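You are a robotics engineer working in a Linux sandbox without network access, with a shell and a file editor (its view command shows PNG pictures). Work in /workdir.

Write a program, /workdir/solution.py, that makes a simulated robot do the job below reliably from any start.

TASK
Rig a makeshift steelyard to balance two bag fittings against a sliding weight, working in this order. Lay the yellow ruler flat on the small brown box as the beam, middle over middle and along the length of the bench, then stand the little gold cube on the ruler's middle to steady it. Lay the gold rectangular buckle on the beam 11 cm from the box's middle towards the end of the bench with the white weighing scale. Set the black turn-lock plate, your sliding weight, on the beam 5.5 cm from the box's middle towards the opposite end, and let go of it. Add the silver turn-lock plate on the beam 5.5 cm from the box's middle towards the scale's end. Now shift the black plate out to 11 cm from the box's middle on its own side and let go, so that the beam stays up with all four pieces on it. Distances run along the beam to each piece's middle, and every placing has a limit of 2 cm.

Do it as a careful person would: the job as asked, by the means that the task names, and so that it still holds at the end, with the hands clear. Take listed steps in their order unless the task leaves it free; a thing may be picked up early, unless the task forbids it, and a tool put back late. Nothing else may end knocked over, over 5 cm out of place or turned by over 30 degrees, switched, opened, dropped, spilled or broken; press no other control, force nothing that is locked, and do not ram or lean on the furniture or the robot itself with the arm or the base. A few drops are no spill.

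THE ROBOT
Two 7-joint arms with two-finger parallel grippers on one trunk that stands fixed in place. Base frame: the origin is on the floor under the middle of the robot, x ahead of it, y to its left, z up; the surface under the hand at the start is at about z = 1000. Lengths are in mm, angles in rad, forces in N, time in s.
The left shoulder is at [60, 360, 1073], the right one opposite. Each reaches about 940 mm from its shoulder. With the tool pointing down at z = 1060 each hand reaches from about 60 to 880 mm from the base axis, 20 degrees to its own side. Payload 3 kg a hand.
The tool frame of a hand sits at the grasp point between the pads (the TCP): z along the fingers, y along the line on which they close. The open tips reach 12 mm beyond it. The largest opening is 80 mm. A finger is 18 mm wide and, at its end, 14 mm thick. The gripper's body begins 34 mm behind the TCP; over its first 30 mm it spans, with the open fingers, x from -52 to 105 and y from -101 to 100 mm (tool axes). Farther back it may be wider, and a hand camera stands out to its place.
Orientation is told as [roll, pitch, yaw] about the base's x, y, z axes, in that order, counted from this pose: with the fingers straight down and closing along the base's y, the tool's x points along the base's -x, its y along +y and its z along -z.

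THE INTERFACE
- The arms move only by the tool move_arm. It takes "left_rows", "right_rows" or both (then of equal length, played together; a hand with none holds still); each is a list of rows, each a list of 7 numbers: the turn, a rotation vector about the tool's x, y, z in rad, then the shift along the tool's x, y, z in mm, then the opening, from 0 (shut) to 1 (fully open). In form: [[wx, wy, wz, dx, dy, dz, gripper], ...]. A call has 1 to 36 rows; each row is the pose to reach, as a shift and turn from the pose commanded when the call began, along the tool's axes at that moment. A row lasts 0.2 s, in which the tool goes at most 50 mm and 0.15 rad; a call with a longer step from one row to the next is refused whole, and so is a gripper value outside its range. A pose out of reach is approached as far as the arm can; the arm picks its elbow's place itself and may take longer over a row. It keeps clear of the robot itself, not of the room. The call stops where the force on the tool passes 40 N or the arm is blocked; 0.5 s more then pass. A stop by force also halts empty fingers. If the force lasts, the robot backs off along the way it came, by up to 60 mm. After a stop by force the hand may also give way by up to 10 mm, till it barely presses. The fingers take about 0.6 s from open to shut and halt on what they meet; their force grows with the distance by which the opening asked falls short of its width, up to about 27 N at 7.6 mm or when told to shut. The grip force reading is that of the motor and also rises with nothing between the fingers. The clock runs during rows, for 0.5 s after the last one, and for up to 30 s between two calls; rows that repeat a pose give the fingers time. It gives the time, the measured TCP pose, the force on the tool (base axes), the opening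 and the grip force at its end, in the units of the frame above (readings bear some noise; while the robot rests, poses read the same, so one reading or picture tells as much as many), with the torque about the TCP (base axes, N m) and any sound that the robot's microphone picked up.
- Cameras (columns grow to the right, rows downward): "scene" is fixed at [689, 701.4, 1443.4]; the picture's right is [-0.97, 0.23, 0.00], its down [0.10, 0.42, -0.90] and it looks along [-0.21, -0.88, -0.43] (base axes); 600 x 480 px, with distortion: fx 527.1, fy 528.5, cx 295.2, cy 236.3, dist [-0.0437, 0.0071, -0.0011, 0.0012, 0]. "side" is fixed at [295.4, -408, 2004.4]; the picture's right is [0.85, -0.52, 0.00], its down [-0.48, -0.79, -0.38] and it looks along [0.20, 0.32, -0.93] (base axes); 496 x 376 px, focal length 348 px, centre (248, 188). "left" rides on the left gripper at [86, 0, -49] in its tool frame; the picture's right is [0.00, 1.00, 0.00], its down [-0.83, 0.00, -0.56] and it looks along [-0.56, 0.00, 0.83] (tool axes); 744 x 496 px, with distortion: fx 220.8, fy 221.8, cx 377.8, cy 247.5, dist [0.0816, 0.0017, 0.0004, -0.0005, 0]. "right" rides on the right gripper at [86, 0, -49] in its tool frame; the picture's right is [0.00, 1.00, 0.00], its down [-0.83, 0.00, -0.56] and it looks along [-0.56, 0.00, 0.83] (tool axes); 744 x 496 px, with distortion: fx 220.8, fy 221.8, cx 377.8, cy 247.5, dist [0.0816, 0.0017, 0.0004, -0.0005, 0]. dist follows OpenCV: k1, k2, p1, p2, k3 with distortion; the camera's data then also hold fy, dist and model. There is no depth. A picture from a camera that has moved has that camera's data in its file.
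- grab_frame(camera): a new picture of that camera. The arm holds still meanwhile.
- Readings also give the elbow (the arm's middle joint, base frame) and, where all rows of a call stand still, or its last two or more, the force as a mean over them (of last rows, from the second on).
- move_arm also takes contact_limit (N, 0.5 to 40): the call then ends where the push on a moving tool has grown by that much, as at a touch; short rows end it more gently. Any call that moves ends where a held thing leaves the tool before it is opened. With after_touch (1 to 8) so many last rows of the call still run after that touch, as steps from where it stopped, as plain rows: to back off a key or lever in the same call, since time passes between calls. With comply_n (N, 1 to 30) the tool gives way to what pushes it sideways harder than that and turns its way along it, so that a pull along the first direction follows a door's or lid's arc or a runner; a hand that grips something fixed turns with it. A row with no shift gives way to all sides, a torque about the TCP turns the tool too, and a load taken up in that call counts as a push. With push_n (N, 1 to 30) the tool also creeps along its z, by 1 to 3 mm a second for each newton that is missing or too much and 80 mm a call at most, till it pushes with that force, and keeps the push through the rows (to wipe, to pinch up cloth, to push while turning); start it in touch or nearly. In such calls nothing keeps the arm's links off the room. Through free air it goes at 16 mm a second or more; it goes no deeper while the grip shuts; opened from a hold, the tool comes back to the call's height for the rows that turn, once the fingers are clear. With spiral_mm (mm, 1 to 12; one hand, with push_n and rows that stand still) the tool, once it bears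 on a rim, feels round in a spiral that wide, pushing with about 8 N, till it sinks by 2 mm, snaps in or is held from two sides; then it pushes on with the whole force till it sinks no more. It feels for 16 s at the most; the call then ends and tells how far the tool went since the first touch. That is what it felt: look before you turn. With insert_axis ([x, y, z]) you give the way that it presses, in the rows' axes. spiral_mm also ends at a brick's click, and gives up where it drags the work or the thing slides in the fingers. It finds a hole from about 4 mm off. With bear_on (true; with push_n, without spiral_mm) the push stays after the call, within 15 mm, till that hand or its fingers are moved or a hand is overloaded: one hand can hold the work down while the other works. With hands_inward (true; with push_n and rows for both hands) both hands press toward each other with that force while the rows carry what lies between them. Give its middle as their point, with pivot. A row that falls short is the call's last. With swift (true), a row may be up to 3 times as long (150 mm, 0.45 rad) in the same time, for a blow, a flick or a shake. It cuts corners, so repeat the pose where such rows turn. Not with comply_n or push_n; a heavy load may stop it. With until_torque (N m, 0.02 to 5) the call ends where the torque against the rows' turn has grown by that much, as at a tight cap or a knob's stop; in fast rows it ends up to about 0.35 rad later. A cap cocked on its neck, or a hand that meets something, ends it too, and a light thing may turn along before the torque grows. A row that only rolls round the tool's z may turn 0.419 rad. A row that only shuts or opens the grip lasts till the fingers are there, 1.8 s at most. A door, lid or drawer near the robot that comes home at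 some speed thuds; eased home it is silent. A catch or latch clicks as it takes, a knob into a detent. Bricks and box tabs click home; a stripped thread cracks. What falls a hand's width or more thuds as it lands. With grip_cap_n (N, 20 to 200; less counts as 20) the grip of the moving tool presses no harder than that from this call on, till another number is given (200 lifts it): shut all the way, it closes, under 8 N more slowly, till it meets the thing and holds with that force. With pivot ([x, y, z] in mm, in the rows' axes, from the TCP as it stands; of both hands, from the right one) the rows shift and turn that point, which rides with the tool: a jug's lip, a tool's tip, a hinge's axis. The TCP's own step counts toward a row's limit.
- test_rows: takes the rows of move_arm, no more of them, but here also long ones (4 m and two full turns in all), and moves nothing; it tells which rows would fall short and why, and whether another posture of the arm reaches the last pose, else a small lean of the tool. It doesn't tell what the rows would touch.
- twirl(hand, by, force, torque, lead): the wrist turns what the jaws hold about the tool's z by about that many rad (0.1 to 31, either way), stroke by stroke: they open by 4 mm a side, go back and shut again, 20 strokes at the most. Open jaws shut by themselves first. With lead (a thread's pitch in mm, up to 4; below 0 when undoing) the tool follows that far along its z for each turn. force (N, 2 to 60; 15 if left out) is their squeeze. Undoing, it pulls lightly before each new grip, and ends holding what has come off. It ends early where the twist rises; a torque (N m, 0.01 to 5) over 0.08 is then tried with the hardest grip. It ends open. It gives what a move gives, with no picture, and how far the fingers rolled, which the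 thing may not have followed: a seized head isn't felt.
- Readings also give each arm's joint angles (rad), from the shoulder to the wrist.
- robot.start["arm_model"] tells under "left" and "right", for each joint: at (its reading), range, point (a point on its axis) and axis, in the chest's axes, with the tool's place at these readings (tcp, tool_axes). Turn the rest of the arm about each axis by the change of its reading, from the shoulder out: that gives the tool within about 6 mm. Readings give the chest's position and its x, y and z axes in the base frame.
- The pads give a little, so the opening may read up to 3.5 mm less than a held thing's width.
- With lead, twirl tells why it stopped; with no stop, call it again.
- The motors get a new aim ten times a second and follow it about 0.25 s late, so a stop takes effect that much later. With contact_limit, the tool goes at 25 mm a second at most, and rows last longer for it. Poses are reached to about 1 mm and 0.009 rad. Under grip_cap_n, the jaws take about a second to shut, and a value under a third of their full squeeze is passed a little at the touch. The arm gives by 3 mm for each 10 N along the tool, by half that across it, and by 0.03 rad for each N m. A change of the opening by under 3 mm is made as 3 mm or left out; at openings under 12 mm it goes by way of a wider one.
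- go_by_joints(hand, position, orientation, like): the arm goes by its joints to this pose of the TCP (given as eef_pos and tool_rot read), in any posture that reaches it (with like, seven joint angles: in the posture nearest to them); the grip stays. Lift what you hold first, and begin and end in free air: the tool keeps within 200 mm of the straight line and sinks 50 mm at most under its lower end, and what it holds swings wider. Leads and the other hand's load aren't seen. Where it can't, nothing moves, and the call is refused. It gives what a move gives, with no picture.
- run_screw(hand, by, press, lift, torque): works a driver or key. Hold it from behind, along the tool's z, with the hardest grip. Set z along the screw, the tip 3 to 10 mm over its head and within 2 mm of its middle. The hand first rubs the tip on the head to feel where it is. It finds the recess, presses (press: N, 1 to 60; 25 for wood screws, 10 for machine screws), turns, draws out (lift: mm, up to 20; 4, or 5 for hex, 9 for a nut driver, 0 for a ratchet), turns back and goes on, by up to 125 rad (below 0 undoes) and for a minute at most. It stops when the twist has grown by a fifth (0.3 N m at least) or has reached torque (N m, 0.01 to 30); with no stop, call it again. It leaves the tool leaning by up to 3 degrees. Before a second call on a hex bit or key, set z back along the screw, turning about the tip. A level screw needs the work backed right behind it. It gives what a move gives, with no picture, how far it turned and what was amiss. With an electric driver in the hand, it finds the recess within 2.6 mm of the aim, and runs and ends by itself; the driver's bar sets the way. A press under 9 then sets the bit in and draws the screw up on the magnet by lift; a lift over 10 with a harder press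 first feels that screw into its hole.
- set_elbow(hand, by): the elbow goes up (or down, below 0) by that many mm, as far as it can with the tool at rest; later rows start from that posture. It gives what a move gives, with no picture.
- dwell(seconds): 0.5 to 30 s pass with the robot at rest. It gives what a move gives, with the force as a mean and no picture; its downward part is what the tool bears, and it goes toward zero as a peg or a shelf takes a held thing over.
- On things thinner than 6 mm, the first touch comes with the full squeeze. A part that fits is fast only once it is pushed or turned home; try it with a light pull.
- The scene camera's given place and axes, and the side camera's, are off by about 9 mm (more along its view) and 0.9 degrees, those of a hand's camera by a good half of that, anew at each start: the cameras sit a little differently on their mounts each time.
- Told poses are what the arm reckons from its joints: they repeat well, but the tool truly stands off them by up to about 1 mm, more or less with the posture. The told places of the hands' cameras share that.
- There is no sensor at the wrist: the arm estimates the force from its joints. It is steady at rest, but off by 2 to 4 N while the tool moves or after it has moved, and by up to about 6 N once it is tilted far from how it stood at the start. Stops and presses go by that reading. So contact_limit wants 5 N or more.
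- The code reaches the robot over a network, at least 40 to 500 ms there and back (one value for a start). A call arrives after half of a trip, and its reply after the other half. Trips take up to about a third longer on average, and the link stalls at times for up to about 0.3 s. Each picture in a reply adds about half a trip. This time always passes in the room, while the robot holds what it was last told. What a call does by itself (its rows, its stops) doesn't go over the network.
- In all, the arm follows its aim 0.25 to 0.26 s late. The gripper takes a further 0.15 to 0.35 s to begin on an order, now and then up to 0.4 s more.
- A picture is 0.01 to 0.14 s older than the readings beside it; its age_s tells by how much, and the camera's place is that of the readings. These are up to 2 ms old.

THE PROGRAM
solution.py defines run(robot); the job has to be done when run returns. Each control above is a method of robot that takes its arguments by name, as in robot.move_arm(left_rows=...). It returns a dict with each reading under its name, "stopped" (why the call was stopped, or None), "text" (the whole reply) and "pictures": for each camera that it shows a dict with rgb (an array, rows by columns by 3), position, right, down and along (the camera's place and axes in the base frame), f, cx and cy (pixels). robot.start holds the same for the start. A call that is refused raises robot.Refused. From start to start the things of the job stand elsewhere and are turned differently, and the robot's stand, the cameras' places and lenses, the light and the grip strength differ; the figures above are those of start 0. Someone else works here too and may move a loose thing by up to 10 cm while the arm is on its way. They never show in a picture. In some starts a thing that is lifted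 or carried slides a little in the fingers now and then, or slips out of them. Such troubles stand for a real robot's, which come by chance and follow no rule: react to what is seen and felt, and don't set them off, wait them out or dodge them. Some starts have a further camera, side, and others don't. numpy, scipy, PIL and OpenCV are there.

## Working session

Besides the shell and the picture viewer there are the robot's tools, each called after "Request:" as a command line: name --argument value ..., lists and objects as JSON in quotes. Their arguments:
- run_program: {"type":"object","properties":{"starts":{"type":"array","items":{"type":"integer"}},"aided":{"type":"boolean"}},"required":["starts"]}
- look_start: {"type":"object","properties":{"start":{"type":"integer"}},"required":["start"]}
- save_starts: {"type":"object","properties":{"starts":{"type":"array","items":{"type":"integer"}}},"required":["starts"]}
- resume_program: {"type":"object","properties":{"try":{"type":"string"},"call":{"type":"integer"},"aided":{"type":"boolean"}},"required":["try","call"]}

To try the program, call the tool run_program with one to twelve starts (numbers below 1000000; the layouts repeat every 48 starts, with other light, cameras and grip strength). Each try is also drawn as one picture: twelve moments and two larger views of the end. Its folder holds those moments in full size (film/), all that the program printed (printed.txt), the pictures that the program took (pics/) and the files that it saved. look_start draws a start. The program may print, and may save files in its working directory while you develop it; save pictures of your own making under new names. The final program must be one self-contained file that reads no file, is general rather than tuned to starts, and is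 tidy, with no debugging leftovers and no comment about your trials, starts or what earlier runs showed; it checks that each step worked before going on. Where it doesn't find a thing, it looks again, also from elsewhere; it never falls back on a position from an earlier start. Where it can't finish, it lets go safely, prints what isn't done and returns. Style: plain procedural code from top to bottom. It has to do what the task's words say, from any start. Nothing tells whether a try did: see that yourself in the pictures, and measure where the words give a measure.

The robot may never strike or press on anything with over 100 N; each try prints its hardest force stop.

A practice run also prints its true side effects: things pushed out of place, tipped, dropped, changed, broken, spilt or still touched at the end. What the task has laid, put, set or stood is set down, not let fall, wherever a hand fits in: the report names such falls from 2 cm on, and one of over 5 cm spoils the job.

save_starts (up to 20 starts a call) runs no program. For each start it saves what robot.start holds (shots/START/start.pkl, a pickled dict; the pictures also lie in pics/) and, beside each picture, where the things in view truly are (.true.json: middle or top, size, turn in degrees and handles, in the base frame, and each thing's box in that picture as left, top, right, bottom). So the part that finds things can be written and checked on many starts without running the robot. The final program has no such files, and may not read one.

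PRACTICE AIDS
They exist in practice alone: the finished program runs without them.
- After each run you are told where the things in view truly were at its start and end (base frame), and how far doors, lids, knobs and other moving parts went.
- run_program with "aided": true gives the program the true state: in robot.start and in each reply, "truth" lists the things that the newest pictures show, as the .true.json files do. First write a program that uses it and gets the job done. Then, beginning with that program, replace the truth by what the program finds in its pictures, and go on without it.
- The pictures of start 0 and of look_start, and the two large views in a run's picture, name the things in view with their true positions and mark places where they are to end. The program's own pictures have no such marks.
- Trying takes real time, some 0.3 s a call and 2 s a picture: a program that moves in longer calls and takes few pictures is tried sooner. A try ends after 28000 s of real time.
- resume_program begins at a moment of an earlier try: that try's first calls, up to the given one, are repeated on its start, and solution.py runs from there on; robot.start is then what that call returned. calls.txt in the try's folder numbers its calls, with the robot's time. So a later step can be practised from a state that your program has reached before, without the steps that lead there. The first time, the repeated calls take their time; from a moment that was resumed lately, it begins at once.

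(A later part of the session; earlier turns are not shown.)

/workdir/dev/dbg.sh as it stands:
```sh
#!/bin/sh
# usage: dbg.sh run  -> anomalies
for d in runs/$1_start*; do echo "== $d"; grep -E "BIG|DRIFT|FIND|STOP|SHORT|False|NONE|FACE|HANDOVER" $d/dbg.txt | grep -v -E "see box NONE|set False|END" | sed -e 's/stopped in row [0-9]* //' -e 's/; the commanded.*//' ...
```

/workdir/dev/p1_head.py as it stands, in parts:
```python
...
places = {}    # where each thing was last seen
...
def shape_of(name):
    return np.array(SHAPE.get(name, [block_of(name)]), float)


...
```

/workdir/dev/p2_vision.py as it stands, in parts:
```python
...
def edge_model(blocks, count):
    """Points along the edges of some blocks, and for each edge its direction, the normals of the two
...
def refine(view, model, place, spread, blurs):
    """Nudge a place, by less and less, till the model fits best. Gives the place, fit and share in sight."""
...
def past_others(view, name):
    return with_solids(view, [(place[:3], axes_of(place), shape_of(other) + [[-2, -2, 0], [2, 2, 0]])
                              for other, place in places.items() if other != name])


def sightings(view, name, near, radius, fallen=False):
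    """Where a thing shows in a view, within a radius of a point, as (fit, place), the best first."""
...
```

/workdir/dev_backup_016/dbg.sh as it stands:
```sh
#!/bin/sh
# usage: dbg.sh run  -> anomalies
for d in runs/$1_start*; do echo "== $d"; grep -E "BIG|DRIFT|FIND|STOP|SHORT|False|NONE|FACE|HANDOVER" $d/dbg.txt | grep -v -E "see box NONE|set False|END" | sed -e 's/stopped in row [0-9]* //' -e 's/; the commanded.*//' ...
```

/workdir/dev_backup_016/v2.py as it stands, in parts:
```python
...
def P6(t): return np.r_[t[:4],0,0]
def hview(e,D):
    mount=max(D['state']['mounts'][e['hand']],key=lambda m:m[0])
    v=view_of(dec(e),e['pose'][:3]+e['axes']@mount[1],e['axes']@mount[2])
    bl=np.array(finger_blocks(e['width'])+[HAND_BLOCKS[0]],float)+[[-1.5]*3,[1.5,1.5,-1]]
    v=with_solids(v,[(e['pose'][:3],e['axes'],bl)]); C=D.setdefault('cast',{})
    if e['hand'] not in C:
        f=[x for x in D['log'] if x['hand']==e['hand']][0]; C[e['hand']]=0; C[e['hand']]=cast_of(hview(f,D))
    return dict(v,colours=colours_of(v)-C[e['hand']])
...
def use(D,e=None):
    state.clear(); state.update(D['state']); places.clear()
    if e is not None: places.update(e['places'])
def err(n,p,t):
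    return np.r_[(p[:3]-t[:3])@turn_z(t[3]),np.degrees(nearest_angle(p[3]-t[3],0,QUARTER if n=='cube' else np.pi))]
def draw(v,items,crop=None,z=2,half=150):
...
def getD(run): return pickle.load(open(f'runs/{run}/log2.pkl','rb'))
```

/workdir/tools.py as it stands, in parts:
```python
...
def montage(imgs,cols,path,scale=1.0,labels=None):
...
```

View /workdir/runs/017_start59/film.png

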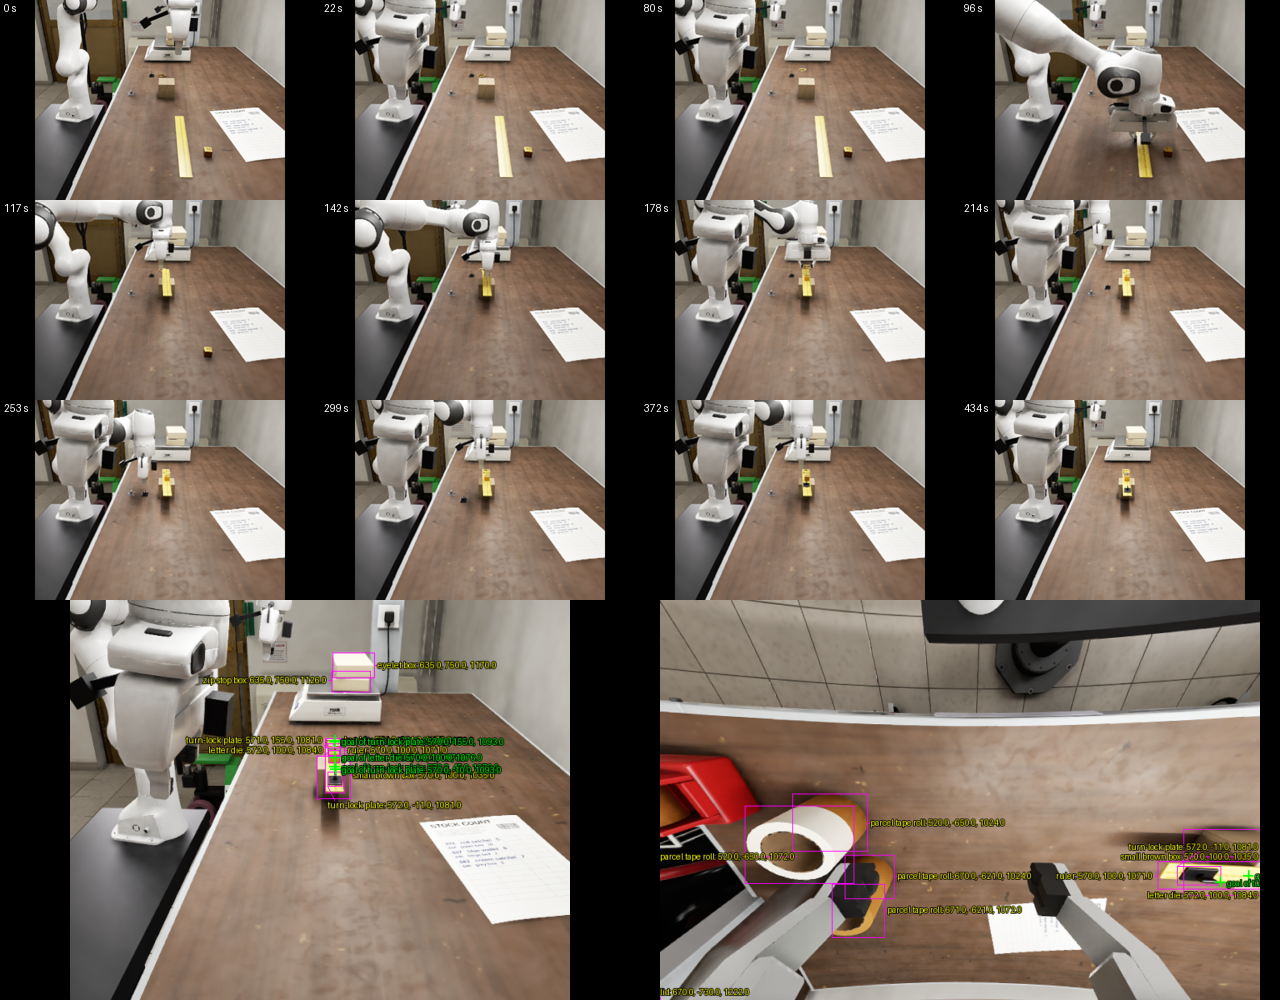

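Request:
run_program --starts '[60,61,62,63,64,65,66,67,68,69,70,71]' --aided true

```text
start 60: the program ran to its end; ended at 396 s after 160 calls; force stops 0; side effects: none; picture: runs/018_start60/film.png
truly, at the start (base frame, mm): ruler middle [626.0, -269.0, 1001.0], turned -90.0 degrees; small brown box middle [670.0, 0.0, 1035.0], turned -90.0 degrees; letter die middle [801.0, -26.0, 1011.0], turned 104.0 degrees; buckle middle [472.0, 206.0, 1002.0], turned -35.0 degrees; turn-lock plate middle [590.0, 250.0, 1008.0], turned -90.0 degrees; turn-lock plate middle [510.0, 10.0, 1008.0], turned -90.0 degrees; counting scale tare key middle [553.0, 538.0, 1050.0], slid to -0.0 (shut 0.0, open 2.0); sample key middle [553.0, 566.0, 1050.0], slid to -0.0 (shut 0.0, open 2.0); eyelet box middle [735.0, 650.0, 1170.0], turned -87.0 degrees
truly, at the end (base frame, mm): ruler middle [667.0, 0.0, 1071.0], turned -90.0 degrees; small brown box middle [670.0, 0.0, 1035.0], turned -90.0 degrees; letter die middle [669.0, -1.0, 1084.0], turned 1.0 degrees; buckle middle [665.0, 111.0, 1075.0], turned -90.0 degrees; turn-lock plate middle [667.0, -111.0, 1081.0], turned -89.0 degrees; turn-lock plate middle [666.0, 54.0, 1081.0], turned -90.0 degrees
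truly, parts that move: counting scale tare key slides from 0 (shut) to 2 (open) mm: -0 at the start, -0 to -0 on the way, -0 at the end; sample key slides from 0 (shut) to 2 (open) mm: -0 at the start, -0 to -0 on the way, -0 at the end; counting scale pan slides from -2 (shut) to 12 (open) mm: 0.5 at the start, 0.5 to 0.5 on the way, 0.5 at the end
Done: the beam is up with all four pieces in their places.

start 61: the program ran to its end; ended at 289 s after 112 calls; force stops 0; side effects: none; picture: runs/018_start61/film.png
truly, at the start (base frame, mm): ruler middle [750.0, -194.0, 1001.0], turned -90.0 degrees; small brown box middle [620.0, 0.0, 1035.0], turned -90.0 degrees; letter die middle [711.0, -395.0, 1011.0], turned 140.0 degrees; buckle middle [584.0, -95.0, 1002.0], turned -58.0 degrees; turn-lock plate middle [540.0, 250.0, 1008.0], turned -90.0 degrees; turn-lock plate middle [460.0, 10.0, 1008.0], turned -90.0 degrees
truly, at the end (base frame, mm): ruler middle [617.0, 0.0, 1071.0], turned -89.0 degrees; small brown box middle [620.0, 0.0, 1035.0], turned -90.0 degrees; letter die middle [616.0, 0.0, 1084.0], turned -179.0 degrees; buckle middle [615.0, 109.0, 1075.0], turned -90.0 degrees; turn-lock plate middle [620.0, -110.0, 1081.0], turned -89.0 degrees; turn-lock plate middle [615.0, 55.0, 1081.0], turned -89.0 degrees; eyelet box middle [685.0, 650.0, 1170.0], turned -87.0 degrees; zip stop box middle [685.0, 650.0, 1126.0], turned -93.0 degrees; counting scale pan middle [658.0, 670.0, 1099.0], slid to 0.5 (shut -2.0, open 12.0); counting scale middle [630.0, 670.0, 1040.0], turned -90.0 degrees; parcel tape roll middle [570.0, -750.0, 1072.0], turned 91.0 degrees
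truly, parts that move: counting scale tare key slides from 0 (shut) to 2 (open) mm: -0 at the start, -0 to -0 on the way, -0 at the end; sample key slides from 0 (shut) to 2 (open) mm: -0 at the start, -0 to -0 on the way, -0 at the end; counting scale pan slides from -2 (shut) to 12 (open) mm: 0.5 at the start, 0.5 to 0.5 on the way, 0.5 at the end
Done: the beam is up with all four pieces in their places.

start 62: the program ran to its end; ended at 291 s after 127 calls; force stops 0; side effects: none; picture: runs/018_start62/film.png
truly, at the start (base frame, mm): ruler middle [566.0, -286.0, 1001.0], turned -90.0 degrees; small brown box middle [670.0, 100.0, 1035.0], turned -90.0 degrees; letter die middle [522.0, -108.0, 1011.0], turned 131.0 degrees; buckle middle [594.0, 86.0, 1002.0], turned 47.0 degrees; turn-lock plate middle [590.0, 350.0, 1008.0], turned -90.0 degrees; turn-lock plate middle [510.0, 110.0, 1008.0], turned -90.0 degrees; counting scale tare key middle [553.0, 638.0, 1050.0], slid to -0.0 (shut 0.0, open 2.0)
truly, at the end (base frame, mm): ruler middle [669.0, 100.0, 1071.0], turned -90.0 degrees; small brown box middle [670.0, 100.0, 1035.0], turned -90.0 degrees; letter die middle [668.0, 100.0, 1084.0], turned -180.0 degrees; buckle middle [668.0, 209.0, 1075.0], turned 90.0 degrees; turn-lock plate middle [671.0, -10.0, 1081.0], turned -90.0 degrees; turn-lock plate middle [669.0, 156.0, 1081.0], turned -90.0 degrees; parcel tape roll middle [620.0, -650.0, 1072.0], turned 91.0 degrees; parcel tape roll middle [620.0, -650.0, 1024.0], turned 37.0 degrees
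truly, parts that move: counting scale tare key slides from 0 (shut) to 2 (open) mm: -0 at the start, -0 to -0 on the way, -0 at the end; sample key slides from 0 (shut) to 2 (open) mm: -0 at the start, -0 to -0 on the way, -0 at the end; counting scale pan slides from -2 (shut) to 12 (open) mm: 0.5 at the start, 0.5 to 0.5 on the way, 0.5 at the end
Done: the beam is up with all four pieces in their places.

start 63: the program ran to its end; ended at 325 s after 137 calls; force stops 0; side effects: none; picture: runs/018_start63/film.png
truly, at the start (base frame, mm): ruler middle [541.0, -284.0, 1001.0], turned -90.0 degrees; small brown box middle [670.0, 0.0, 1035.0], turned -90.0 degrees; letter die middle [585.0, -46.0, 1011.0], turned -172.0 degrees; buckle middle [666.0, 99.0, 1002.0], turned 33.0 degrees; turn-lock plate middle [590.0, 250.0, 1008.0], turned -90.0 degrees; turn-lock plate middle [510.0, 10.0, 1008.0], turned -90.0 degrees; counting scale tare key middle [553.0, 538.0, 1050.0], slid to -0.0 (shut 0.0, open 2.0); sample key middle [553.0, 566.0, 1050.0], slid to -0.0 (shut 0.0, open 2.0)
truly, at the end (base frame, mm): ruler middle [669.0, -2.0, 1071.0], turned -90.0 degrees; small brown box middle [670.0, 0.0, 1035.0], turned -90.0 degrees; letter die middle [668.0, 1.0, 1084.0], turned -90.0 degrees; buckle middle [669.0, 110.0, 1075.0], turned -90.0 degrees; turn-lock plate middle [672.0, -111.0, 1081.0], turned -90.0 degrees; turn-lock plate middle [669.0, 55.0, 1081.0], turned -90.0 degrees; counting scale tare key middle [553.0, 538.0, 1050.0], slid to -0.0 (shut 0.0, open 2.0); sample key middle [553.0, 566.0, 1050.0], slid to -0.0 (shut 0.0, open 2.0); eyelet box middle [735.0, 650.0, 1170.0], turned -87.0 degrees; zip stop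 box middle [735.0, 650.0, 1126.0], turned -93.0 degrees; counting scale pan middle [708.0, 670.0, 1099.0], slid to 0.5 (shut -2.0, open 12.0)
truly, parts that move: counting scale tare key slides from 0 (shut) to 2 (open) mm: -0 at the start, -0 to -0 on the way, -0 at the end; sample key slides from 0 (shut) to 2 (open) mm: -0 at the start, -0 to -0 on the way, -0 at the end; counting scale pan slides from -2 (shut) to 12 (open) mm: 0.5 at the start, 0.5 to 0.5 on the way, 0.5 at the end
Done: the beam is up with all four pieces in their places.

start 64: the program ran to its end; ended at 285 s after 111 calls; force stops 0; side effects: none; picture: runs/018_start64/film.png
truly, at the start (base frame, mm): ruler middle [541.0, -224.0, 1001.0], turned -90.0 degrees; small brown box middle [670.0, 0.0, 1035.0], turned -90.0 degrees; letter die middle [640.0, -315.0, 1011.0], turned -117.0 degrees; buckle middle [515.0, 321.0, 1002.0], turned -39.0 degrees; turn-lock plate middle [590.0, 250.0, 1008.0], turned -90.0 degrees; turn-lock plate middle [510.0, 10.0, 1008.0], turned -90.0 degrees; counting scale tare key middle [553.0, 538.0, 1050.0], slid to -0.0 (shut 0.0, open 2.0); sample key middle [553.0, 566.0, 1050.0], slid to -0.0 (shut 0.0, open 2.0); eyelet box middle [735.0, 650.0, 1170.0], turned -87.0 degrees
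truly, at the end (base frame, mm): ruler middle [672.0, 1.0, 1071.0], turned -91.0 degrees; small brown box middle [670.0, 0.0, 1035.0], turned -90.0 degrees; letter die middle [672.0, 0.0, 1084.0], turned -90.0 degrees; buckle middle [672.0, 109.0, 1075.0], turned -90.0 degrees; turn-lock plate middle [673.0, -110.0, 1081.0], turned -90.0 degrees; turn-lock plate middle [673.0, 56.0, 1081.0], turned -90.0 degrees; eyelet box middle [735.0, 650.0, 1170.0], turned -87.0 degrees; zip stop box middle [735.0, 650.0, 1126.0], turned -93.0 degrees; counting scale pan middle [708.0, 670.0, 1099.0], slid to 0.5 (shut -2.0, open 12.0)
truly, parts that move: counting scale tare key slides from 0 (shut) to 2 (open) mm: -0 at the start, -0 to -0 on the way, -0 at the end; sample key slides from 0 (shut) to 2 (open) mm: -0 at the start, -0 to -0 on the way, -0 at the end; counting scale pan slides from -2 (shut) to 12 (open) mm: 0.5 at the start, 0.5 to 0.5 on the way, 0.5 at the end
Done: the beam is up with all four pieces in their places.

start 65: the program ran to its end; ended at 345 s after 154 calls; force stops 0; side effects: none; picture: runs/018_start65/film.png
truly, at the start (base frame, mm): ruler middle [632.0, -209.0, 1001.0], turned -90.0 degrees; small brown box middle [720.0, 0.0, 1035.0], turned -90.0 degrees; letter die middle [751.0, -169.0, 1011.0], turned 7.0 degrees; buckle middle [563.0, 242.0, 1002.0], turned 53.0 degrees; turn-lock plate middle [640.0, 250.0, 1008.0], turned -90.0 degrees; turn-lock plate middle [560.0, 10.0, 1008.0], turned -90.0 degrees; counting scale tare key middle [603.0, 538.0, 1050.0], slid to -0.0 (shut 0.0, open 2.0); sample key middle [603.0, 566.0, 1050.0], slid to -0.0 (shut 0.0, open 2.0)
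truly, at the end (base frame, mm): ruler middle [721.0, 2.0, 1071.0], turned -90.0 degrees; small brown box middle [720.0, 0.0, 1035.0], turned -90.0 degrees; letter die middle [722.0, 0.0, 1084.0], turned 90.0 degrees; buckle middle [721.0, 111.0, 1075.0], turned 89.0 degrees; turn-lock plate middle [722.0, -110.0, 1081.0], turned -89.0 degrees; turn-lock plate middle [720.0, 57.0, 1081.0], turned -89.0 degrees
truly, parts that move: counting scale tare key slides from 0 (shut) to 2 (open) mm: -0 at the start, -0 to -0 on the way, -0 at the end; sample key slides from 0 (shut) to 2 (open) mm: -0 at the start, -0 to -0 on the way, -0 at the end; counting scale pan slides from -2 (shut) to 12 (open) mm: 0.5 at the start, 0.5 to 0.5 on the way, 0.5 at the end
Done: the beam is up with all four pieces in their places.

start 66: the program ran to its end; ended at 280 s after 129 calls; force stops 0; side effects: none; picture: runs/018_start66/film.png
truly, at the start (base frame, mm): ruler middle [478.0, -339.0, 1001.0], turned -90.0 degrees; small brown box middle [570.0, 100.0, 1035.0], turned -90.0 degrees; letter die middle [603.0, -159.0, 1011.0], turned 69.0 degrees; buckle middle [646.0, 157.0, 1002.0], turned 106.0 degrees; turn-lock plate middle [490.0, 350.0, 1008.0], turned -90.0 degrees; turn-lock plate middle [410.0, 110.0, 1008.0], turned -90.0 degrees; order sheet middle [870.0, -170.0, 1000.0], its own corners [[792.0, -335.0, 1000.0], [999.0, -298.0, 1000.0], [948.0, -6.0, 1000.0], [741.0, -42.0, 1000.0]], 100% lying open
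truly, at the end (base frame, mm): ruler middle [568.0, 99.0, 1071.0], turned -90.0 degrees; small brown box middle [570.0, 100.0, 1035.0], turned -90.0 degrees; letter die middle [567.0, 100.0, 1084.0], turned 90.0 degrees; buckle middle [566.0, 210.0, 1075.0], turned 91.0 degrees; turn-lock plate middle [569.0, -10.0, 1081.0], turned -90.0 degrees; turn-lock plate middle [568.0, 155.0, 1081.0], turned -90.0 degrees; parcel tape roll middle [520.0, -650.0, 1072.0], turned 91.0 degrees; parcel tape roll middle [520.0, -650.0, 1024.0], turned 37.0 degrees; parcel tape roll middle [671.0, -621.0, 1072.0], turned -71.0 degrees; parcel tape roll middle [670.0, -621.0, 1024.0], turned -82.0 degrees; eyelet box middle [635.0, 750.0, 1170.0], turned -87.0 degrees; zip stop box middle [635.0, 750.0, 1126.0], turned -93.0 degrees
truly, parts that move: counting scale tare key slides from 0 (shut) to 2 (open) mm: -0 at the start, -0 to -0 on the way, -0 at the end; sample key slides from 0 (shut) to 2 (open) mm: -0 at the start, -0 to -0 on the way, -0 at the end; counting scale pan slides from -2 (shut) to 12 (open) mm: 0.5 at the start, 0.5 to 0.5 on the way, 0.5 at the end
Done: the beam is up with all four pieces in their places.

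start 67: the program ran to its end; ended at 268 s after 117 calls; force stops 0; side effects: none; picture: runs/018_start67/film.png
truly, at the start (base frame, mm): ruler middle [790.0, -276.0, 1001.0], turned -90.0 degrees; small brown box middle [670.0, 50.0, 1035.0], turned -90.0 degrees; letter die middle [583.0, -84.0, 1011.0], turned -157.0 degrees; buckle middle [508.0, -51.0, 1002.0], turned 135.0 degrees; turn-lock plate middle [590.0, 300.0, 1008.0], turned -90.0 degrees; turn-lock plate middle [510.0, 60.0, 1008.0], turned -90.0 degrees; counting scale tare key middle [553.0, 588.0, 1050.0], slid to -0.0 (shut 0.0, open 2.0); order sheet middle [970.0, -220.0, 1000.0], its own corners [[892.0, -385.0, 1000.0], [1099.0, -348.0, 1000.0], [1048.0, -56.0, 1000.0], [841.0, -92.0, 1000.0]], 100% lying open; sample key middle [553.0, 616.0, 1050.0], slid to -0.0 (shut 0.0, open 2.0)
truly, at the end (base frame, mm): ruler middle [670.0, 49.0, 1071.0], turned -90.0 degrees; small brown box middle [670.0, 50.0, 1035.0], turned -90.0 degrees; letter die middle [670.0, 50.0, 1084.0], turned -90.0 degrees; buckle middle [670.0, 160.0, 1075.0], turned 89.0 degrees; turn-lock plate middle [673.0, -61.0, 1081.0], turned -90.0 degrees; turn-lock plate middle [672.0, 105.0, 1081.0], turned -90.0 degrees; parcel tape roll middle [620.0, -700.0, 1072.0], turned 91.0 degrees; parcel tape roll middle [620.0, -700.0, 1024.0], turned 37.0 degrees
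truly, parts that move: counting scale tare key slides from 0 (shut) to 2 (open) mm: -0 at the start, -0 to -0 on the way, -0 at the end; sample key slides from 0 (shut) to 2 (open) mm: -0 at the start, -0 to -0 on the way, -0 at the end; counting scale pan slides from -2 (shut) to 12 (open) mm: 0.5 at the start, 0.5 to 0.5 on the way, 0.5 at the end
Done: the beam is up with all four pieces in their places.

start 68: the program ran to its end; ended at 295 s after 124 calls; force stops 0; side effects: none; picture: runs/018_start68/film.png
truly, at the start (base frame, mm): ruler middle [583.0, -241.0, 1001.0], turned -90.0 degrees; small brown box middle [720.0, 0.0, 1035.0], turned -90.0 degrees; letter die middle [808.0, -298.0, 1011.0], turned -100.0 degrees; buckle middle [554.0, 173.0, 1002.0], turned 163.0 degrees; turn-lock plate middle [640.0, 250.0, 1008.0], turned -90.0 degrees; turn-lock plate middle [560.0, 10.0, 1008.0], turned -90.0 degrees; counting scale tare key middle [603.0, 538.0, 1050.0], slid to -0.0 (shut 0.0, open 2.0); sample key middle [603.0, 566.0, 1050.0], slid to -0.0 (shut 0.0, open 2.0)
truly, at the end (base frame, mm): ruler middle [721.0, -3.0, 1071.0], turned -91.0 degrees; small brown box middle [720.0, 0.0, 1035.0], turned -90.0 degrees; letter die middle [721.0, 0.0, 1084.0], turned -90.0 degrees; buckle middle [722.0, 111.0, 1075.0], turned 90.0 degrees; turn-lock plate middle [722.0, -110.0, 1081.0], turned -90.0 degrees; turn-lock plate middle [724.0, 56.0, 1081.0], turned -91.0 degrees
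truly, parts that move: counting scale tare key slides from 0 (shut) to 2 (open) mm: -0 at the start, -0 to -0 on the way, -0 at the end; sample key slides from 0 (shut) to 2 (open) mm: -0 at the start, -0 to -0 on the way, -0 at the end; counting scale pan slides from -2 (shut) to 12 (open) mm: 0.5 at the start, 0.5 to 0.5 on the way, 0.5 at the end
Done: the beam is up with all four pieces in their places.

start 69: the program ran to its end; ended at 318 s after 135 calls; force stops 0; side effects: none; picture: runs/018_start69/film.png
truly, at the start (base frame, mm): ruler middle [680.0, -369.0, 1001.0], turned -90.0 degrees; small brown box middle [670.0, 0.0, 1035.0], turned -90.0 degrees; letter die middle [810.0, -308.0, 1011.0], turned -8.0 degrees; buckle middle [466.0, 226.0, 1002.0], turned 141.0 degrees; turn-lock plate middle [590.0, 250.0, 1008.0], turned -90.0 degrees; turn-lock plate middle [510.0, 10.0, 1008.0], turned -90.0 degrees; counting scale tare key middle [553.0, 538.0, 1050.0], slid to -0.0 (shut 0.0, open 2.0); sample key middle [553.0, 566.0, 1050.0], slid to -0.0 (shut 0.0, open 2.0)
truly, at the end (base frame, mm): ruler middle [671.0, -6.0, 1071.0], turned 90.0 degrees; small brown box middle [671.0, 0.0, 1035.0], turned -90.0 degrees; letter die middle [670.0, 1.0, 1084.0], turned 0.0 degrees; buckle middle [673.0, 113.0, 1075.0], turned 90.0 degrees; turn-lock plate middle [671.0, -112.0, 1081.0], turned -90.0 degrees; turn-lock plate middle [673.0, 56.0, 1081.0], turned -90.0 degrees; eyelet box middle [735.0, 650.0, 1170.0], turned -87.0 degrees; counting scale pan middle [708.0, 670.0, 1099.0], slid to 0.5 (shut -2.0, open 12.0)
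truly, parts that move: counting scale tare key slides from 0 (shut) to 2 (open) mm: -0 at the start, -0 to -0 on the way, -0 at the end; sample key slides from 0 (shut) to 2 (open) mm: -0 at the start, -0 to -0 on the way, -0 at the end; counting scale pan slides from -2 (shut) to 12 (open) mm: 0.5 at the start, 0.5 to 0.5 on the way, 0.5 at the end
Done: the beam is up with all four pieces in their places.

start 70: the program ran to its end; ended at 302 s after 122 calls; force stops 0; side effects: none; picture: runs/018_start70/film.png
truly, at the start (base frame, mm): ruler middle [686.0, -379.0, 1001.0], turned -90.0 degrees; small brown box middle [670.0, 50.0, 1035.0], turned -90.0 degrees; letter die middle [793.0, -61.0, 1011.0], turned 108.0 degrees; buckle middle [517.0, 1.0, 1002.0], turned 96.0 degrees; turn-lock plate middle [590.0, 300.0, 1008.0], turned -90.0 degrees; turn-lock plate middle [510.0, 60.0, 1008.0], turned -90.0 degrees; counting scale tare key middle [553.0, 588.0, 1050.0], slid to -0.0 (shut 0.0, open 2.0); sample key middle [553.0, 616.0, 1050.0], slid to -0.0 (shut 0.0, open 2.0)
truly, at the end (base frame, mm): ruler middle [670.0, 48.0, 1071.0], turned 90.0 degrees; small brown box middle [670.0, 50.0, 1035.0], turned -90.0 degrees; letter die middle [670.0, 50.0, 1084.0], turned 0.0 degrees; buckle middle [670.0, 163.0, 1075.0], turned 90.0 degrees; turn-lock plate middle [672.0, -61.0, 1081.0], turned -90.0 degrees; turn-lock plate middle [673.0, 106.0, 1081.0], turned -90.0 degrees; parcel tape roll middle [620.0, -700.0, 1072.0], turned 91.0 degrees; parcel tape roll middle [620.0, -700.0, 1024.0], turned 37.0 degrees
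truly, parts that move: counting scale tare key slides from 0 (shut) to 2 (open) mm: -0 at the start, -0 to -0 on the way, -0 at the end; sample key slides from 0 (shut) to 2 (open) mm: -0 at the start, -0 to -0 on the way, -0 at the end; counting scale pan slides from -2 (shut) to 12 (open) mm: 0.5 at the start, 0.5 to 0.5 on the way, 0.5 at the end
Done: the beam is up with all four pieces in their places.

start 71: the program ran to its end; ended at 444 s after 207 calls; force stops 0; side effects: none; picture: runs/018_start71/film.png
truly, at the start (base frame, mm): ruler middle [479.0, -239.0, 1001.0], turned -90.0 degrees; small brown box middle [670.0, 0.0, 1035.0], turned -90.0 degrees; letter die middle [645.0, -339.0, 1011.0], turned 54.0 degrees; buckle middle [594.0, 84.0, 1002.0], turned 66.0 degrees; turn-lock plate middle [590.0, 250.0, 1008.0], turned -90.0 degrees; turn-lock plate middle [510.0, 10.0, 1008.0], turned -90.0 degrees; counting scale tare key middle [553.0, 538.0, 1050.0], slid to -0.0 (shut 0.0, open 2.0); sample key middle [553.0, 566.0, 1050.0], slid to -0.0 (shut 0.0, open 2.0); order sheet middle [970.0, -270.0, 1000.0], its own corners [[892.0, -434.0, 1000.0], [1099.0, -398.0, 1000.0], [1048.0, -106.0, 1000.0], [841.0, -142.0, 1000.0]], 100% lying open
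truly, at the end (base frame, mm): ruler middle [675.0, -1.0, 1071.0], turned -86.0 degrees; small brown box middle [670.0, 0.0, 1035.0], turned -90.0 degrees; letter die middle [674.0, 1.0, 1084.0], turned -176.0 degrees; buckle middle [669.0, 110.0, 1075.0], turned 93.0 degrees; turn-lock plate middle [683.0, -111.0, 1081.0], turned -86.0 degrees; turn-lock plate middle [672.0, 55.0, 1081.0], turned -87.0 degrees
truly, parts that move: counting scale tare key slides from 0 (shut) to 2 (open) mm: -0 at the start, -0 to -0 on the way, -0 at the end; sample key slides from 0 (shut) to 2 (open) mm: -0 at the start, -0 to -0 on the way, -0 at the end; counting scale pan slides from -2 (shut) to 12 (open) mm: 0.5 at the start, 0.5 to 0.5 on the way, 0.5 at the end
Done: the beam is up with all four pieces in their places.
```

```bash
cd /workdir && dev/dbg.sh 018 | grep -v -E "plate NONE|DRIFT True|ruler NONE" | head -80; echo; grep -v -E "DRIFT" runs/018_start71/dbg.txt | cut -c1-150 | grep -E "PLAN|release|ruler|FIND|STOP" | head -70
```

```text
== runs/018_start60
81.5 SLIP
 86.9 FIND ruler [ 601. -151. 1086.] true [ 601 -179 1000 0]
 104.7 FACE True ruler (603 -179 1000 y88) err 2 0 0 a0
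203.6 SLIP
 210.4 FIND buckle [ 590. 111. 1095.] true [ 565 115 1000 0]
 215.2 #23 see buckle NONE 
274.1 SLIP
 279.5 FIND black plate [ 582. 160. 1099.] true [ 584 196 1000 0]
== runs/018_start61
 70.3 stays_put buckle False
 70.3 pick False w 62.0 buckle (522 -121 1000 y84) err 5 1 0 a1
 70.3 FIND buckle [ 522. -121. 1000.] true [ 517 -122 1000 0]
 73.6 #9 see buckle (508 -126 1000 y93) err -3 -1 0 a9 BIG fit 0.45 0.5s
== runs/018_start62
 66.2 pick False w 54.0 buckle (595 87 1000 y48) err 1 1 0 a2
 66.2 FIND buckle [ 595. 87. 1000.] true [ 594 86 1000 0]
== runs/018_start63
 67.7 stays_put buckle False
 67.7 pick False w 61.9 buckle (719 111 1000 y25) err -4 -1 0 a0
 67.7 FIND buckle [ 719. 111. 1000.] true [ 723 112 1000 0]
== runs/018_start64
== runs/018_start65
163.0 SLIP
 168.8 FIND buckle [ 610. 133. 1042.] true [ 599 164 1000 0]
 170.5 #20 see buckle NONE 
 175.8 #21 see buckle NONE 
 183.3 #22 see buckle NONE 
== runs/018_start66
 77.6 pick False w 50.9 ruler (478 -343 1000 y89) err 72 -49 0 a0 BIG
 77.6 FIND ruler [ 478. -343. 1000.] true [ 406 -294 1000 0]
 104.4 #13 see ruler (407 -218 1000 y89) err 1 76 0 a0 BIG fit 0.38 0.3s
 104.4 stays_put ruler False
 176.1 #21 see buckle NONE 
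== runs/018_start67
== runs/018_start68
75.8 SLIP
 81.0 FIND ruler [ 600. -123. 1042.] true [ 591 -170 1000 0]
 96.9 FACE True ruler (591 -167 1000 y91) err 0 3 0 a0
== runs/018_start69
 74.6 stays_put ruler False
 76.9 pick True w 33.0 h 0.0 ruler (680 -366 1000 y90) err -2 -59 0 a1 BIG
 90.1 release ruler (669 -2 1071 y270) err 1 60 1 a1 BIG ruler tilt 0.0
 98.9 FIND ruler [ 669. -2. 1070.] true [ 667 -89 1000 20]
 101.3 #13 see ruler (673 -86 1048 y268 p18 r0) err 6 3 48 a-1 TILT 20 BIG fit 0.71 9.3s
 109.3 #14 see ruler (671 -81 1052 y268 p16 r0) err 4 8 52 a-2 TILT 20 BIG fit 0.68 5.5s
 119.1 #15 see ruler (667 -78 1055 y270 p19 r0) err 0 11 55 a0 TILT 20 BIG fit 0.55 0.8s
 128.3 pick True w 33.3 h -5.0 ruler (667 -81 1055 y270 p19 r0) err 1 8 55 a0 TILT 20 BIG
 135.3 release ruler (670 1 1075 y270) err -1 7 1 a0 BIG ruler tilt 0.0
== runs/018_start70
 62.4 stays_put ruler False
 62.4 pick False w 51.0 ruler (665 -410 1000 y90) err 3 3 0 a0
 62.4 FIND ruler [ 665. -410. 1000.] true [ 662 -413 1000 0]
== runs/018_start71
 71.9 #9 see ruler (479 -232 1000 y90) err 0 7 0 a0 BIG fit 0.61 3.3s
106.3 SLIP
 114.0 FIND cube [ 580. -38. 1049.] true [ 589 -82 1000 0]
 124.0 FACE True cube (590 -82 1000 y-8) err 1 0 0 a1
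175.8 SLIP
 181.8 FIND buckle [ 670. 110. 1110.] true [ 668 100 1073 0]
 201.0 #28 see buckle NONE 
 201.0 stays_put buckle False
 204.7 pick False w 61.9 buckle (669 100 1073 y89) err 1 0 0 a1
 204.7 FIND buckle [ 669. 100. 1073.] true [ 668 100 1073 0]
286.7 SLIP
 291.4 FIND buckle [ 566. 109. 1091.] true [ 532 114 1000 0]
 295.9 #38 see buckle NONE 

  34.4 survey 103s box (669 -2 1000 y90) err -1 -2 0 a0; ruler (480 -240 1000 y90) err 1 -1 0 a0; cube (646 -340 1000 y54) err 1 -1 0 a0; buckle (593 
  34.4 PLAN 6s ruler 0 -> ruler right turn 0 lean 0 off 0 lift 0 [ 669.2   -2.4 1070.     1.6]
  63.2      #8 see ruler (479 -236 1000 y90) err 0 3 0 a0 fit 0.72 1.3s
  71.9      #9 see ruler (479 -232 1000 y90) err 0 7 0 a0 BIG fit 0.61 3.3s
  74.3   pick True w 32.9 h 0.6 ruler (479 -240 1000 y90) err 0 -1 0 a0
  83.1    release ruler (669 -2 1071 y90) err 0 0 0 a0 ruler tilt 0.0
  92.0      #12 see ruler (671 -4 1070 y89) err 2 -1 0 a1 fit 0.54 1.0s
  92.0 PLAN 0s cube 0 -> cube right turn 270 lean 0 off 0 lift 4 [ 671.1    0.2 1073.     1.6]
 106.3    STOP stopped in row 15 (right hand): the held thing left the tool; the commanded pose is now th
 114.0   FIND cube [ 580.  -38. 1049.] true [ 589  -82 1000    0]
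 121.0      #17 see ruler (670 -2 1070 y89) err 1 1 0 a1 fit 0.57 0.3s
 124.0 PLAN 6s cube 0 -> cube right turn 0 lean -5 off 0 lift 4 [ 670.5    0.1 1073.     1.6]
 143.6    release cube (670 0 1074 y89) err 0 1 0 a1 ruler tilt 0.0
 151.8      #21 see ruler (671 -2 1070 y89) err 2 1 0 a1 fit 0.54 0.5s
 151.8 PLAN 0s buckle 110 -> buckle left turn 270 lean -5 off 0 lift 0 [ 671.8  110.1 1073.     1.6]
 175.8    STOP stopped in row 11 (left hand): the held thing left the tool; the commanded pose is now the
 181.8   FIND buckle [ 670.  110. 1110.] true [ 668  100 1073    0]
 189.9      #26 see ruler (670 -5 1070 y89) err 1 -2 0 a0 fit 0.44 0.3s
 189.9 PLAN 0s buckle 110 -> buckle left turn 270 lean 0 off 0 lift 0 [ 671.3  109.  1073.     1.6]
 204.7   FIND buckle [ 669.  100. 1073.] true [ 668  100 1073    0]
 209.9 PLAN 0s buckle 110 -> buckle left turn 180 lean 0 off 0 lift 0 [ 671.3  109.  1073.     1.6]
 228.2    release buckle (671 109 1074 y89) err 0 3 0 a0 ruler tilt 4.0
 236.5      #32 see ruler (675 -3 1070 y97) err 2 -3 0 a-1 fit 0.53 0.3s
 236.5 PLAN 1s ruler 0 -> buckle left turn 180 lean 0 off 0 lift 0 [ 489.5  119.4 1000.     1.6]
 260.6    release buckle (490 119 1006 y90) err 0 -2 0 a1 ruler tilt 0.0
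 268.9      #35 see ruler (677 -5 1070 y93) err 2 -4 0 a0 fit 0.51 0.3s
 268.9 PLAN 0s buckle 110 -> buckle left turn 180 lean 0 off 0 lift 0 [ 669.   109.4 1073.     1.6]
 286.7    STOP stopped in row 5 (left hand): the held thing left the tool; the commanded pose is now the 
 291.4   FIND buckle [ 566.  109. 1091.] true [ 532  114 1000    0]
 308.7      #41 see ruler (676 -5 1070 y93) err 1 -4 0 a0 fit 0.50 0.2s
 308.7 PLAN 0s buckle 110 -> buckle left turn 180 lean 0 off 0 lift 0 [ 669.3  109.1 1073.     1.6]
 331.3    release buckle (669 109 1074 y93) err 0 -1 0 a1 ruler tilt 0.0
 339.0      #44 see ruler (675 -5 1070 y94) err 0 -4 0 a0 fit 0.49 0.7s
 339.0 PLAN 0s black plate -55 -> black plate left turn 180 lean 0 off 0 lift 7 [ 678.4  -55.4 1073.     1.6]
 361.8    release black plate (678 -55 1074 y94) err 1 -1 1 a0 ruler tilt 0.0
 370.1      #47 see ruler (677 -4 1070 y93) err 2 -3 0 a0 fit 0.47 0.3s
 370.1 PLAN 0s silver plate 55 -> silver plate left turn 180 lean 0 off 0 lift 7 [ 672.9   54.7 1073.     1.6]
 391.3    release silver plate (673 55 1074 y93) err 1 -1 1 a1 ruler tilt 0.0
 399.4      #50 see ruler (676 -3 1070 y93) err 1 -2 0 a0 fit 0.44 0.3s
 399.4 PLAN 0s black plate -110 -> black plate right turn 0 lean 0 off 0 lift 7 [ 683.1 -110.4 1073.     1.6]
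 426.4    release black plate (683 -110 1074 y93) err 0 1 0 a0 ruler tilt 0.0
 434.7      #53 see ruler (677 -1 1070 y93) err 2 0 0 a0 fit 0.48 0.3s
 444.4 END box (670 0 1000 y90) err 0 0 0 a0; ruler (677 -1 1070 y93) err 2 0 0 a0; cube (675 1 1073 y94) err 1 0 0 a0; buckle (671 109 1073 y94) err 
```

```bash
cd /workdir && sed -n 1,8p runs/018_start69/dbg.txt | cut -c1-150; cat dev/v2.py; grep -n "def " tools.py
```

```text
  33.9 survey 121s box (669 -2 1000 y90) err -1 -2 0 a0; ruler (683 -366 1000 y90) err 3 3 0 a0; cube (813 -305 1000 y80) err 3 3 0 a-1; buckle (467 2
  33.9 PLAN 3s ruler 0 -> ruler right turn 180 lean 0 off 0 lift 0 [ 669.2   -2.1 1070.     4.7]
  65.1      #8 see ruler (680 -373 1000 y90) err 0 -4 0 a0 fit 0.70 2.7s
  74.6      #9 see ruler (681 -312 1000 y90) err -1 -5 0 a0 fit 0.53 0.8s
  74.6    stays_put ruler False
  76.9   pick True w 33.0 h 0.0 ruler (680 -366 1000 y90) err -2 -59 0 a1 BIG
  87.1      #10 see box NONE fit 0.00 0.9s
  87.1    stays_put box None
import sys, time, pickle, glob; sys.path.insert(0,'dev')
from tools import *
for f in ('p1_head','p2_vision','p3_plan','p4_move'): exec(open(f'/workdir/dev/{f}.py').read())
np.set_printoptions(precision=1,suppress=True,linewidth=200)
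def logs2(pat='runs/*_start*'):
    for f in sorted(glob.glob(pat+'/log2.pkl')):
        yield f.split('/')[1], pickle.load(open(f,'rb'))
def dec(e):
    p = dict(e['pic']); p['rgb'] = cv2.imdecode(p['rgb'], 1); return p
def P6(t): return np.r_[t[:4],0,0]
def hview(e,D):
    mount=max(D['state']['mounts'][e['hand']],key=lambda m:m[0])
    v=view_of(dec(e),e['pose'][:3]+e['axes']@mount[1],e['axes']@mount[2])
    bl=np.array(finger_blocks(e['width'])+[HAND_BLOCKS[0]],float)+[[-1.5]*3,[1.5,1.5,-1]]
    v=with_solids(v,[(e['pose'][:3],e['axes'],bl)]); C=D.setdefault('cast',{})
    if e['hand'] not in C:
        f=[x for x in D['log'] if x['hand']==e['hand']][0]; C[e['hand']]=0; C[e['hand']]=cast_of(hview(f,D))
    return dict(v,colours=colours_of(v)-C[e['hand']])
def nsurvey(D): return sum(e['tag']==['survey'] for e in D['log'])
def use(D,e=None):
    state.clear(); state.update(D['state']); places.clear()
    if e is not None: places.update(e['places'])
def err(n,p,t):
    return np.r_[(p[:3]-t[:3])@turn_z(t[3]),np.degrees(nearest_angle(p[3]-t[3],0,QUARTER if n=='cube' else np.pi))]
def draw(v,items,crop=None,z=2,half=150):
    im=np.clip(v['rgb'],0,255).astype(np.uint8).copy(); im=cv2.resize(im,None,fx=z,fy=z,interpolation=cv2.INTER_CUBIC)
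    for n,p,c in items:
        P=edge_model(shape_of(n),40)[0].reshape(-1,3)@axes_of(p).T+p[:3]; q=(P-v['origin'])@v['axes']@v['lens'].T; q=q[q[:,2]>5]; q=q[:,:2]/q[:,2:]
        for x,y in q: 
            x,y=int(z*(x+.5)),int(z*(y+.5))
            if 0<=x<im.shape[1] and 0<=y<im.shape[0]: im[y,x]=c
    if crop is not None:
        q=(crop[:3]-v['origin'])@v['axes']@v['lens'].T; x,y=(z*q[:2]/q[2]).astype(int); x=np.clip(x,half,im.shape[1]-half); y=np.clip(y,half,im.shape[0]-half); im=im[y-half:y+half,x-half:x+half]
    return im
def getD(run): return pickle.load(open(f'runs/{run}/log2.pkl','rb'))
2:def load(s):
10:def montage(imgs,cols,path,scale=1.0,labels=None):
21:def proj(c,P):
25:def named(th):
34:def scatter(series,xr,yr,title,size=560):
```

```bash
cd /workdir && cat > dev/t5.py <<'EOF'
exec(open('/workdir/dev/v2.py').read())
ims=[];lab=[]
for run,i in (('016_start37',11),('017_start51',14),('017_start52',13),('018_start66',13),('018_start69',9),('016_start4',9)):
    D=getD(run); e=D['log'][i]; use(D,e); v=hview(e,D); t=P6(e['truth']['ruler'])
    f=sightings(v,'ruler',places['ruler'],130)
    m=edge_model(shape_of('ruler'),16)
    print(run,[(round(float(a),2),err('ruler',p,t)) for a,p in f[:3]],'true fit',refine(past_others(v,'ruler'),m,t,[2,2,0,.01,0,0],(3,2,1.3,.8))[1:], 'tool',(e['pose'][:3]-t[:3]).round())
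    ims.append(draw(v,[('ruler',f[0][1],(255,0,255))],z=1)); lab.append(run)
montage(ims,2,'v/a.png',1.0,lab)
EOF
python dev/t5.py
```

```text
016_start37 [(0.43, array([48.6,  0.1,  0. ,  0.6])), (0.43, array([ 8. , -0.3,  0. ,  0.5])), (0.43, array([46.6,  0.1,  0. ,  0.5]))] true fit (np.float64(0.40297431115894233), np.float64(0.5186170212765957)) tool [-0.  1. 13.]
017_start51 [(0.41, array([-77. ,  -1. ,   0. ,   0.4]))] true fit (np.float64(0.4751290296703668), np.float64(0.5186170212765957)) tool [-0. -1. 12.]
017_start52 [(0.53, array([39.1, -0.9,  0. , -0. ])), (0.53, array([42.1, -0.8,  0. ,  0. ])), (0.53, array([-0. , -0.9,  0. ,  0. ]))] true fit (np.float64(0.5308061172556247), np.float64(0.5585106382978723)) tool [-2. 21. 12.]
018_start66 [(0.38, array([-76. ,   0.5,   0. ,  -0.5]))] true fit (np.float64(0.44569304388270237), np.float64(0.4787234042553192)) tool [ 0. -0. 12.]
018_start69 [(0.53, array([ 5.4, -1. ,  0. ,  0. ])), (0.53, array([ 5., -1.,  0., -0.])), (0.38, array([89.6, -1.1,  0. , -0. ]))] true fit (np.float64(0.5351667820779413), np.float64(0.5797872340425532)) tool [ -2. -59.  12.]
016_start4 [(0.54, array([16.2, -0.1,  0. , -0.1])), (0.54, array([16.2, -0.1,  0. , -0. ])), (0.54, array([16.1, -0.2,  0. , -0.1]))] true fit (np.float64(0.3875452363557789), np.float64(0.7393617021276596)) tool [-0. 17. 13.]
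```

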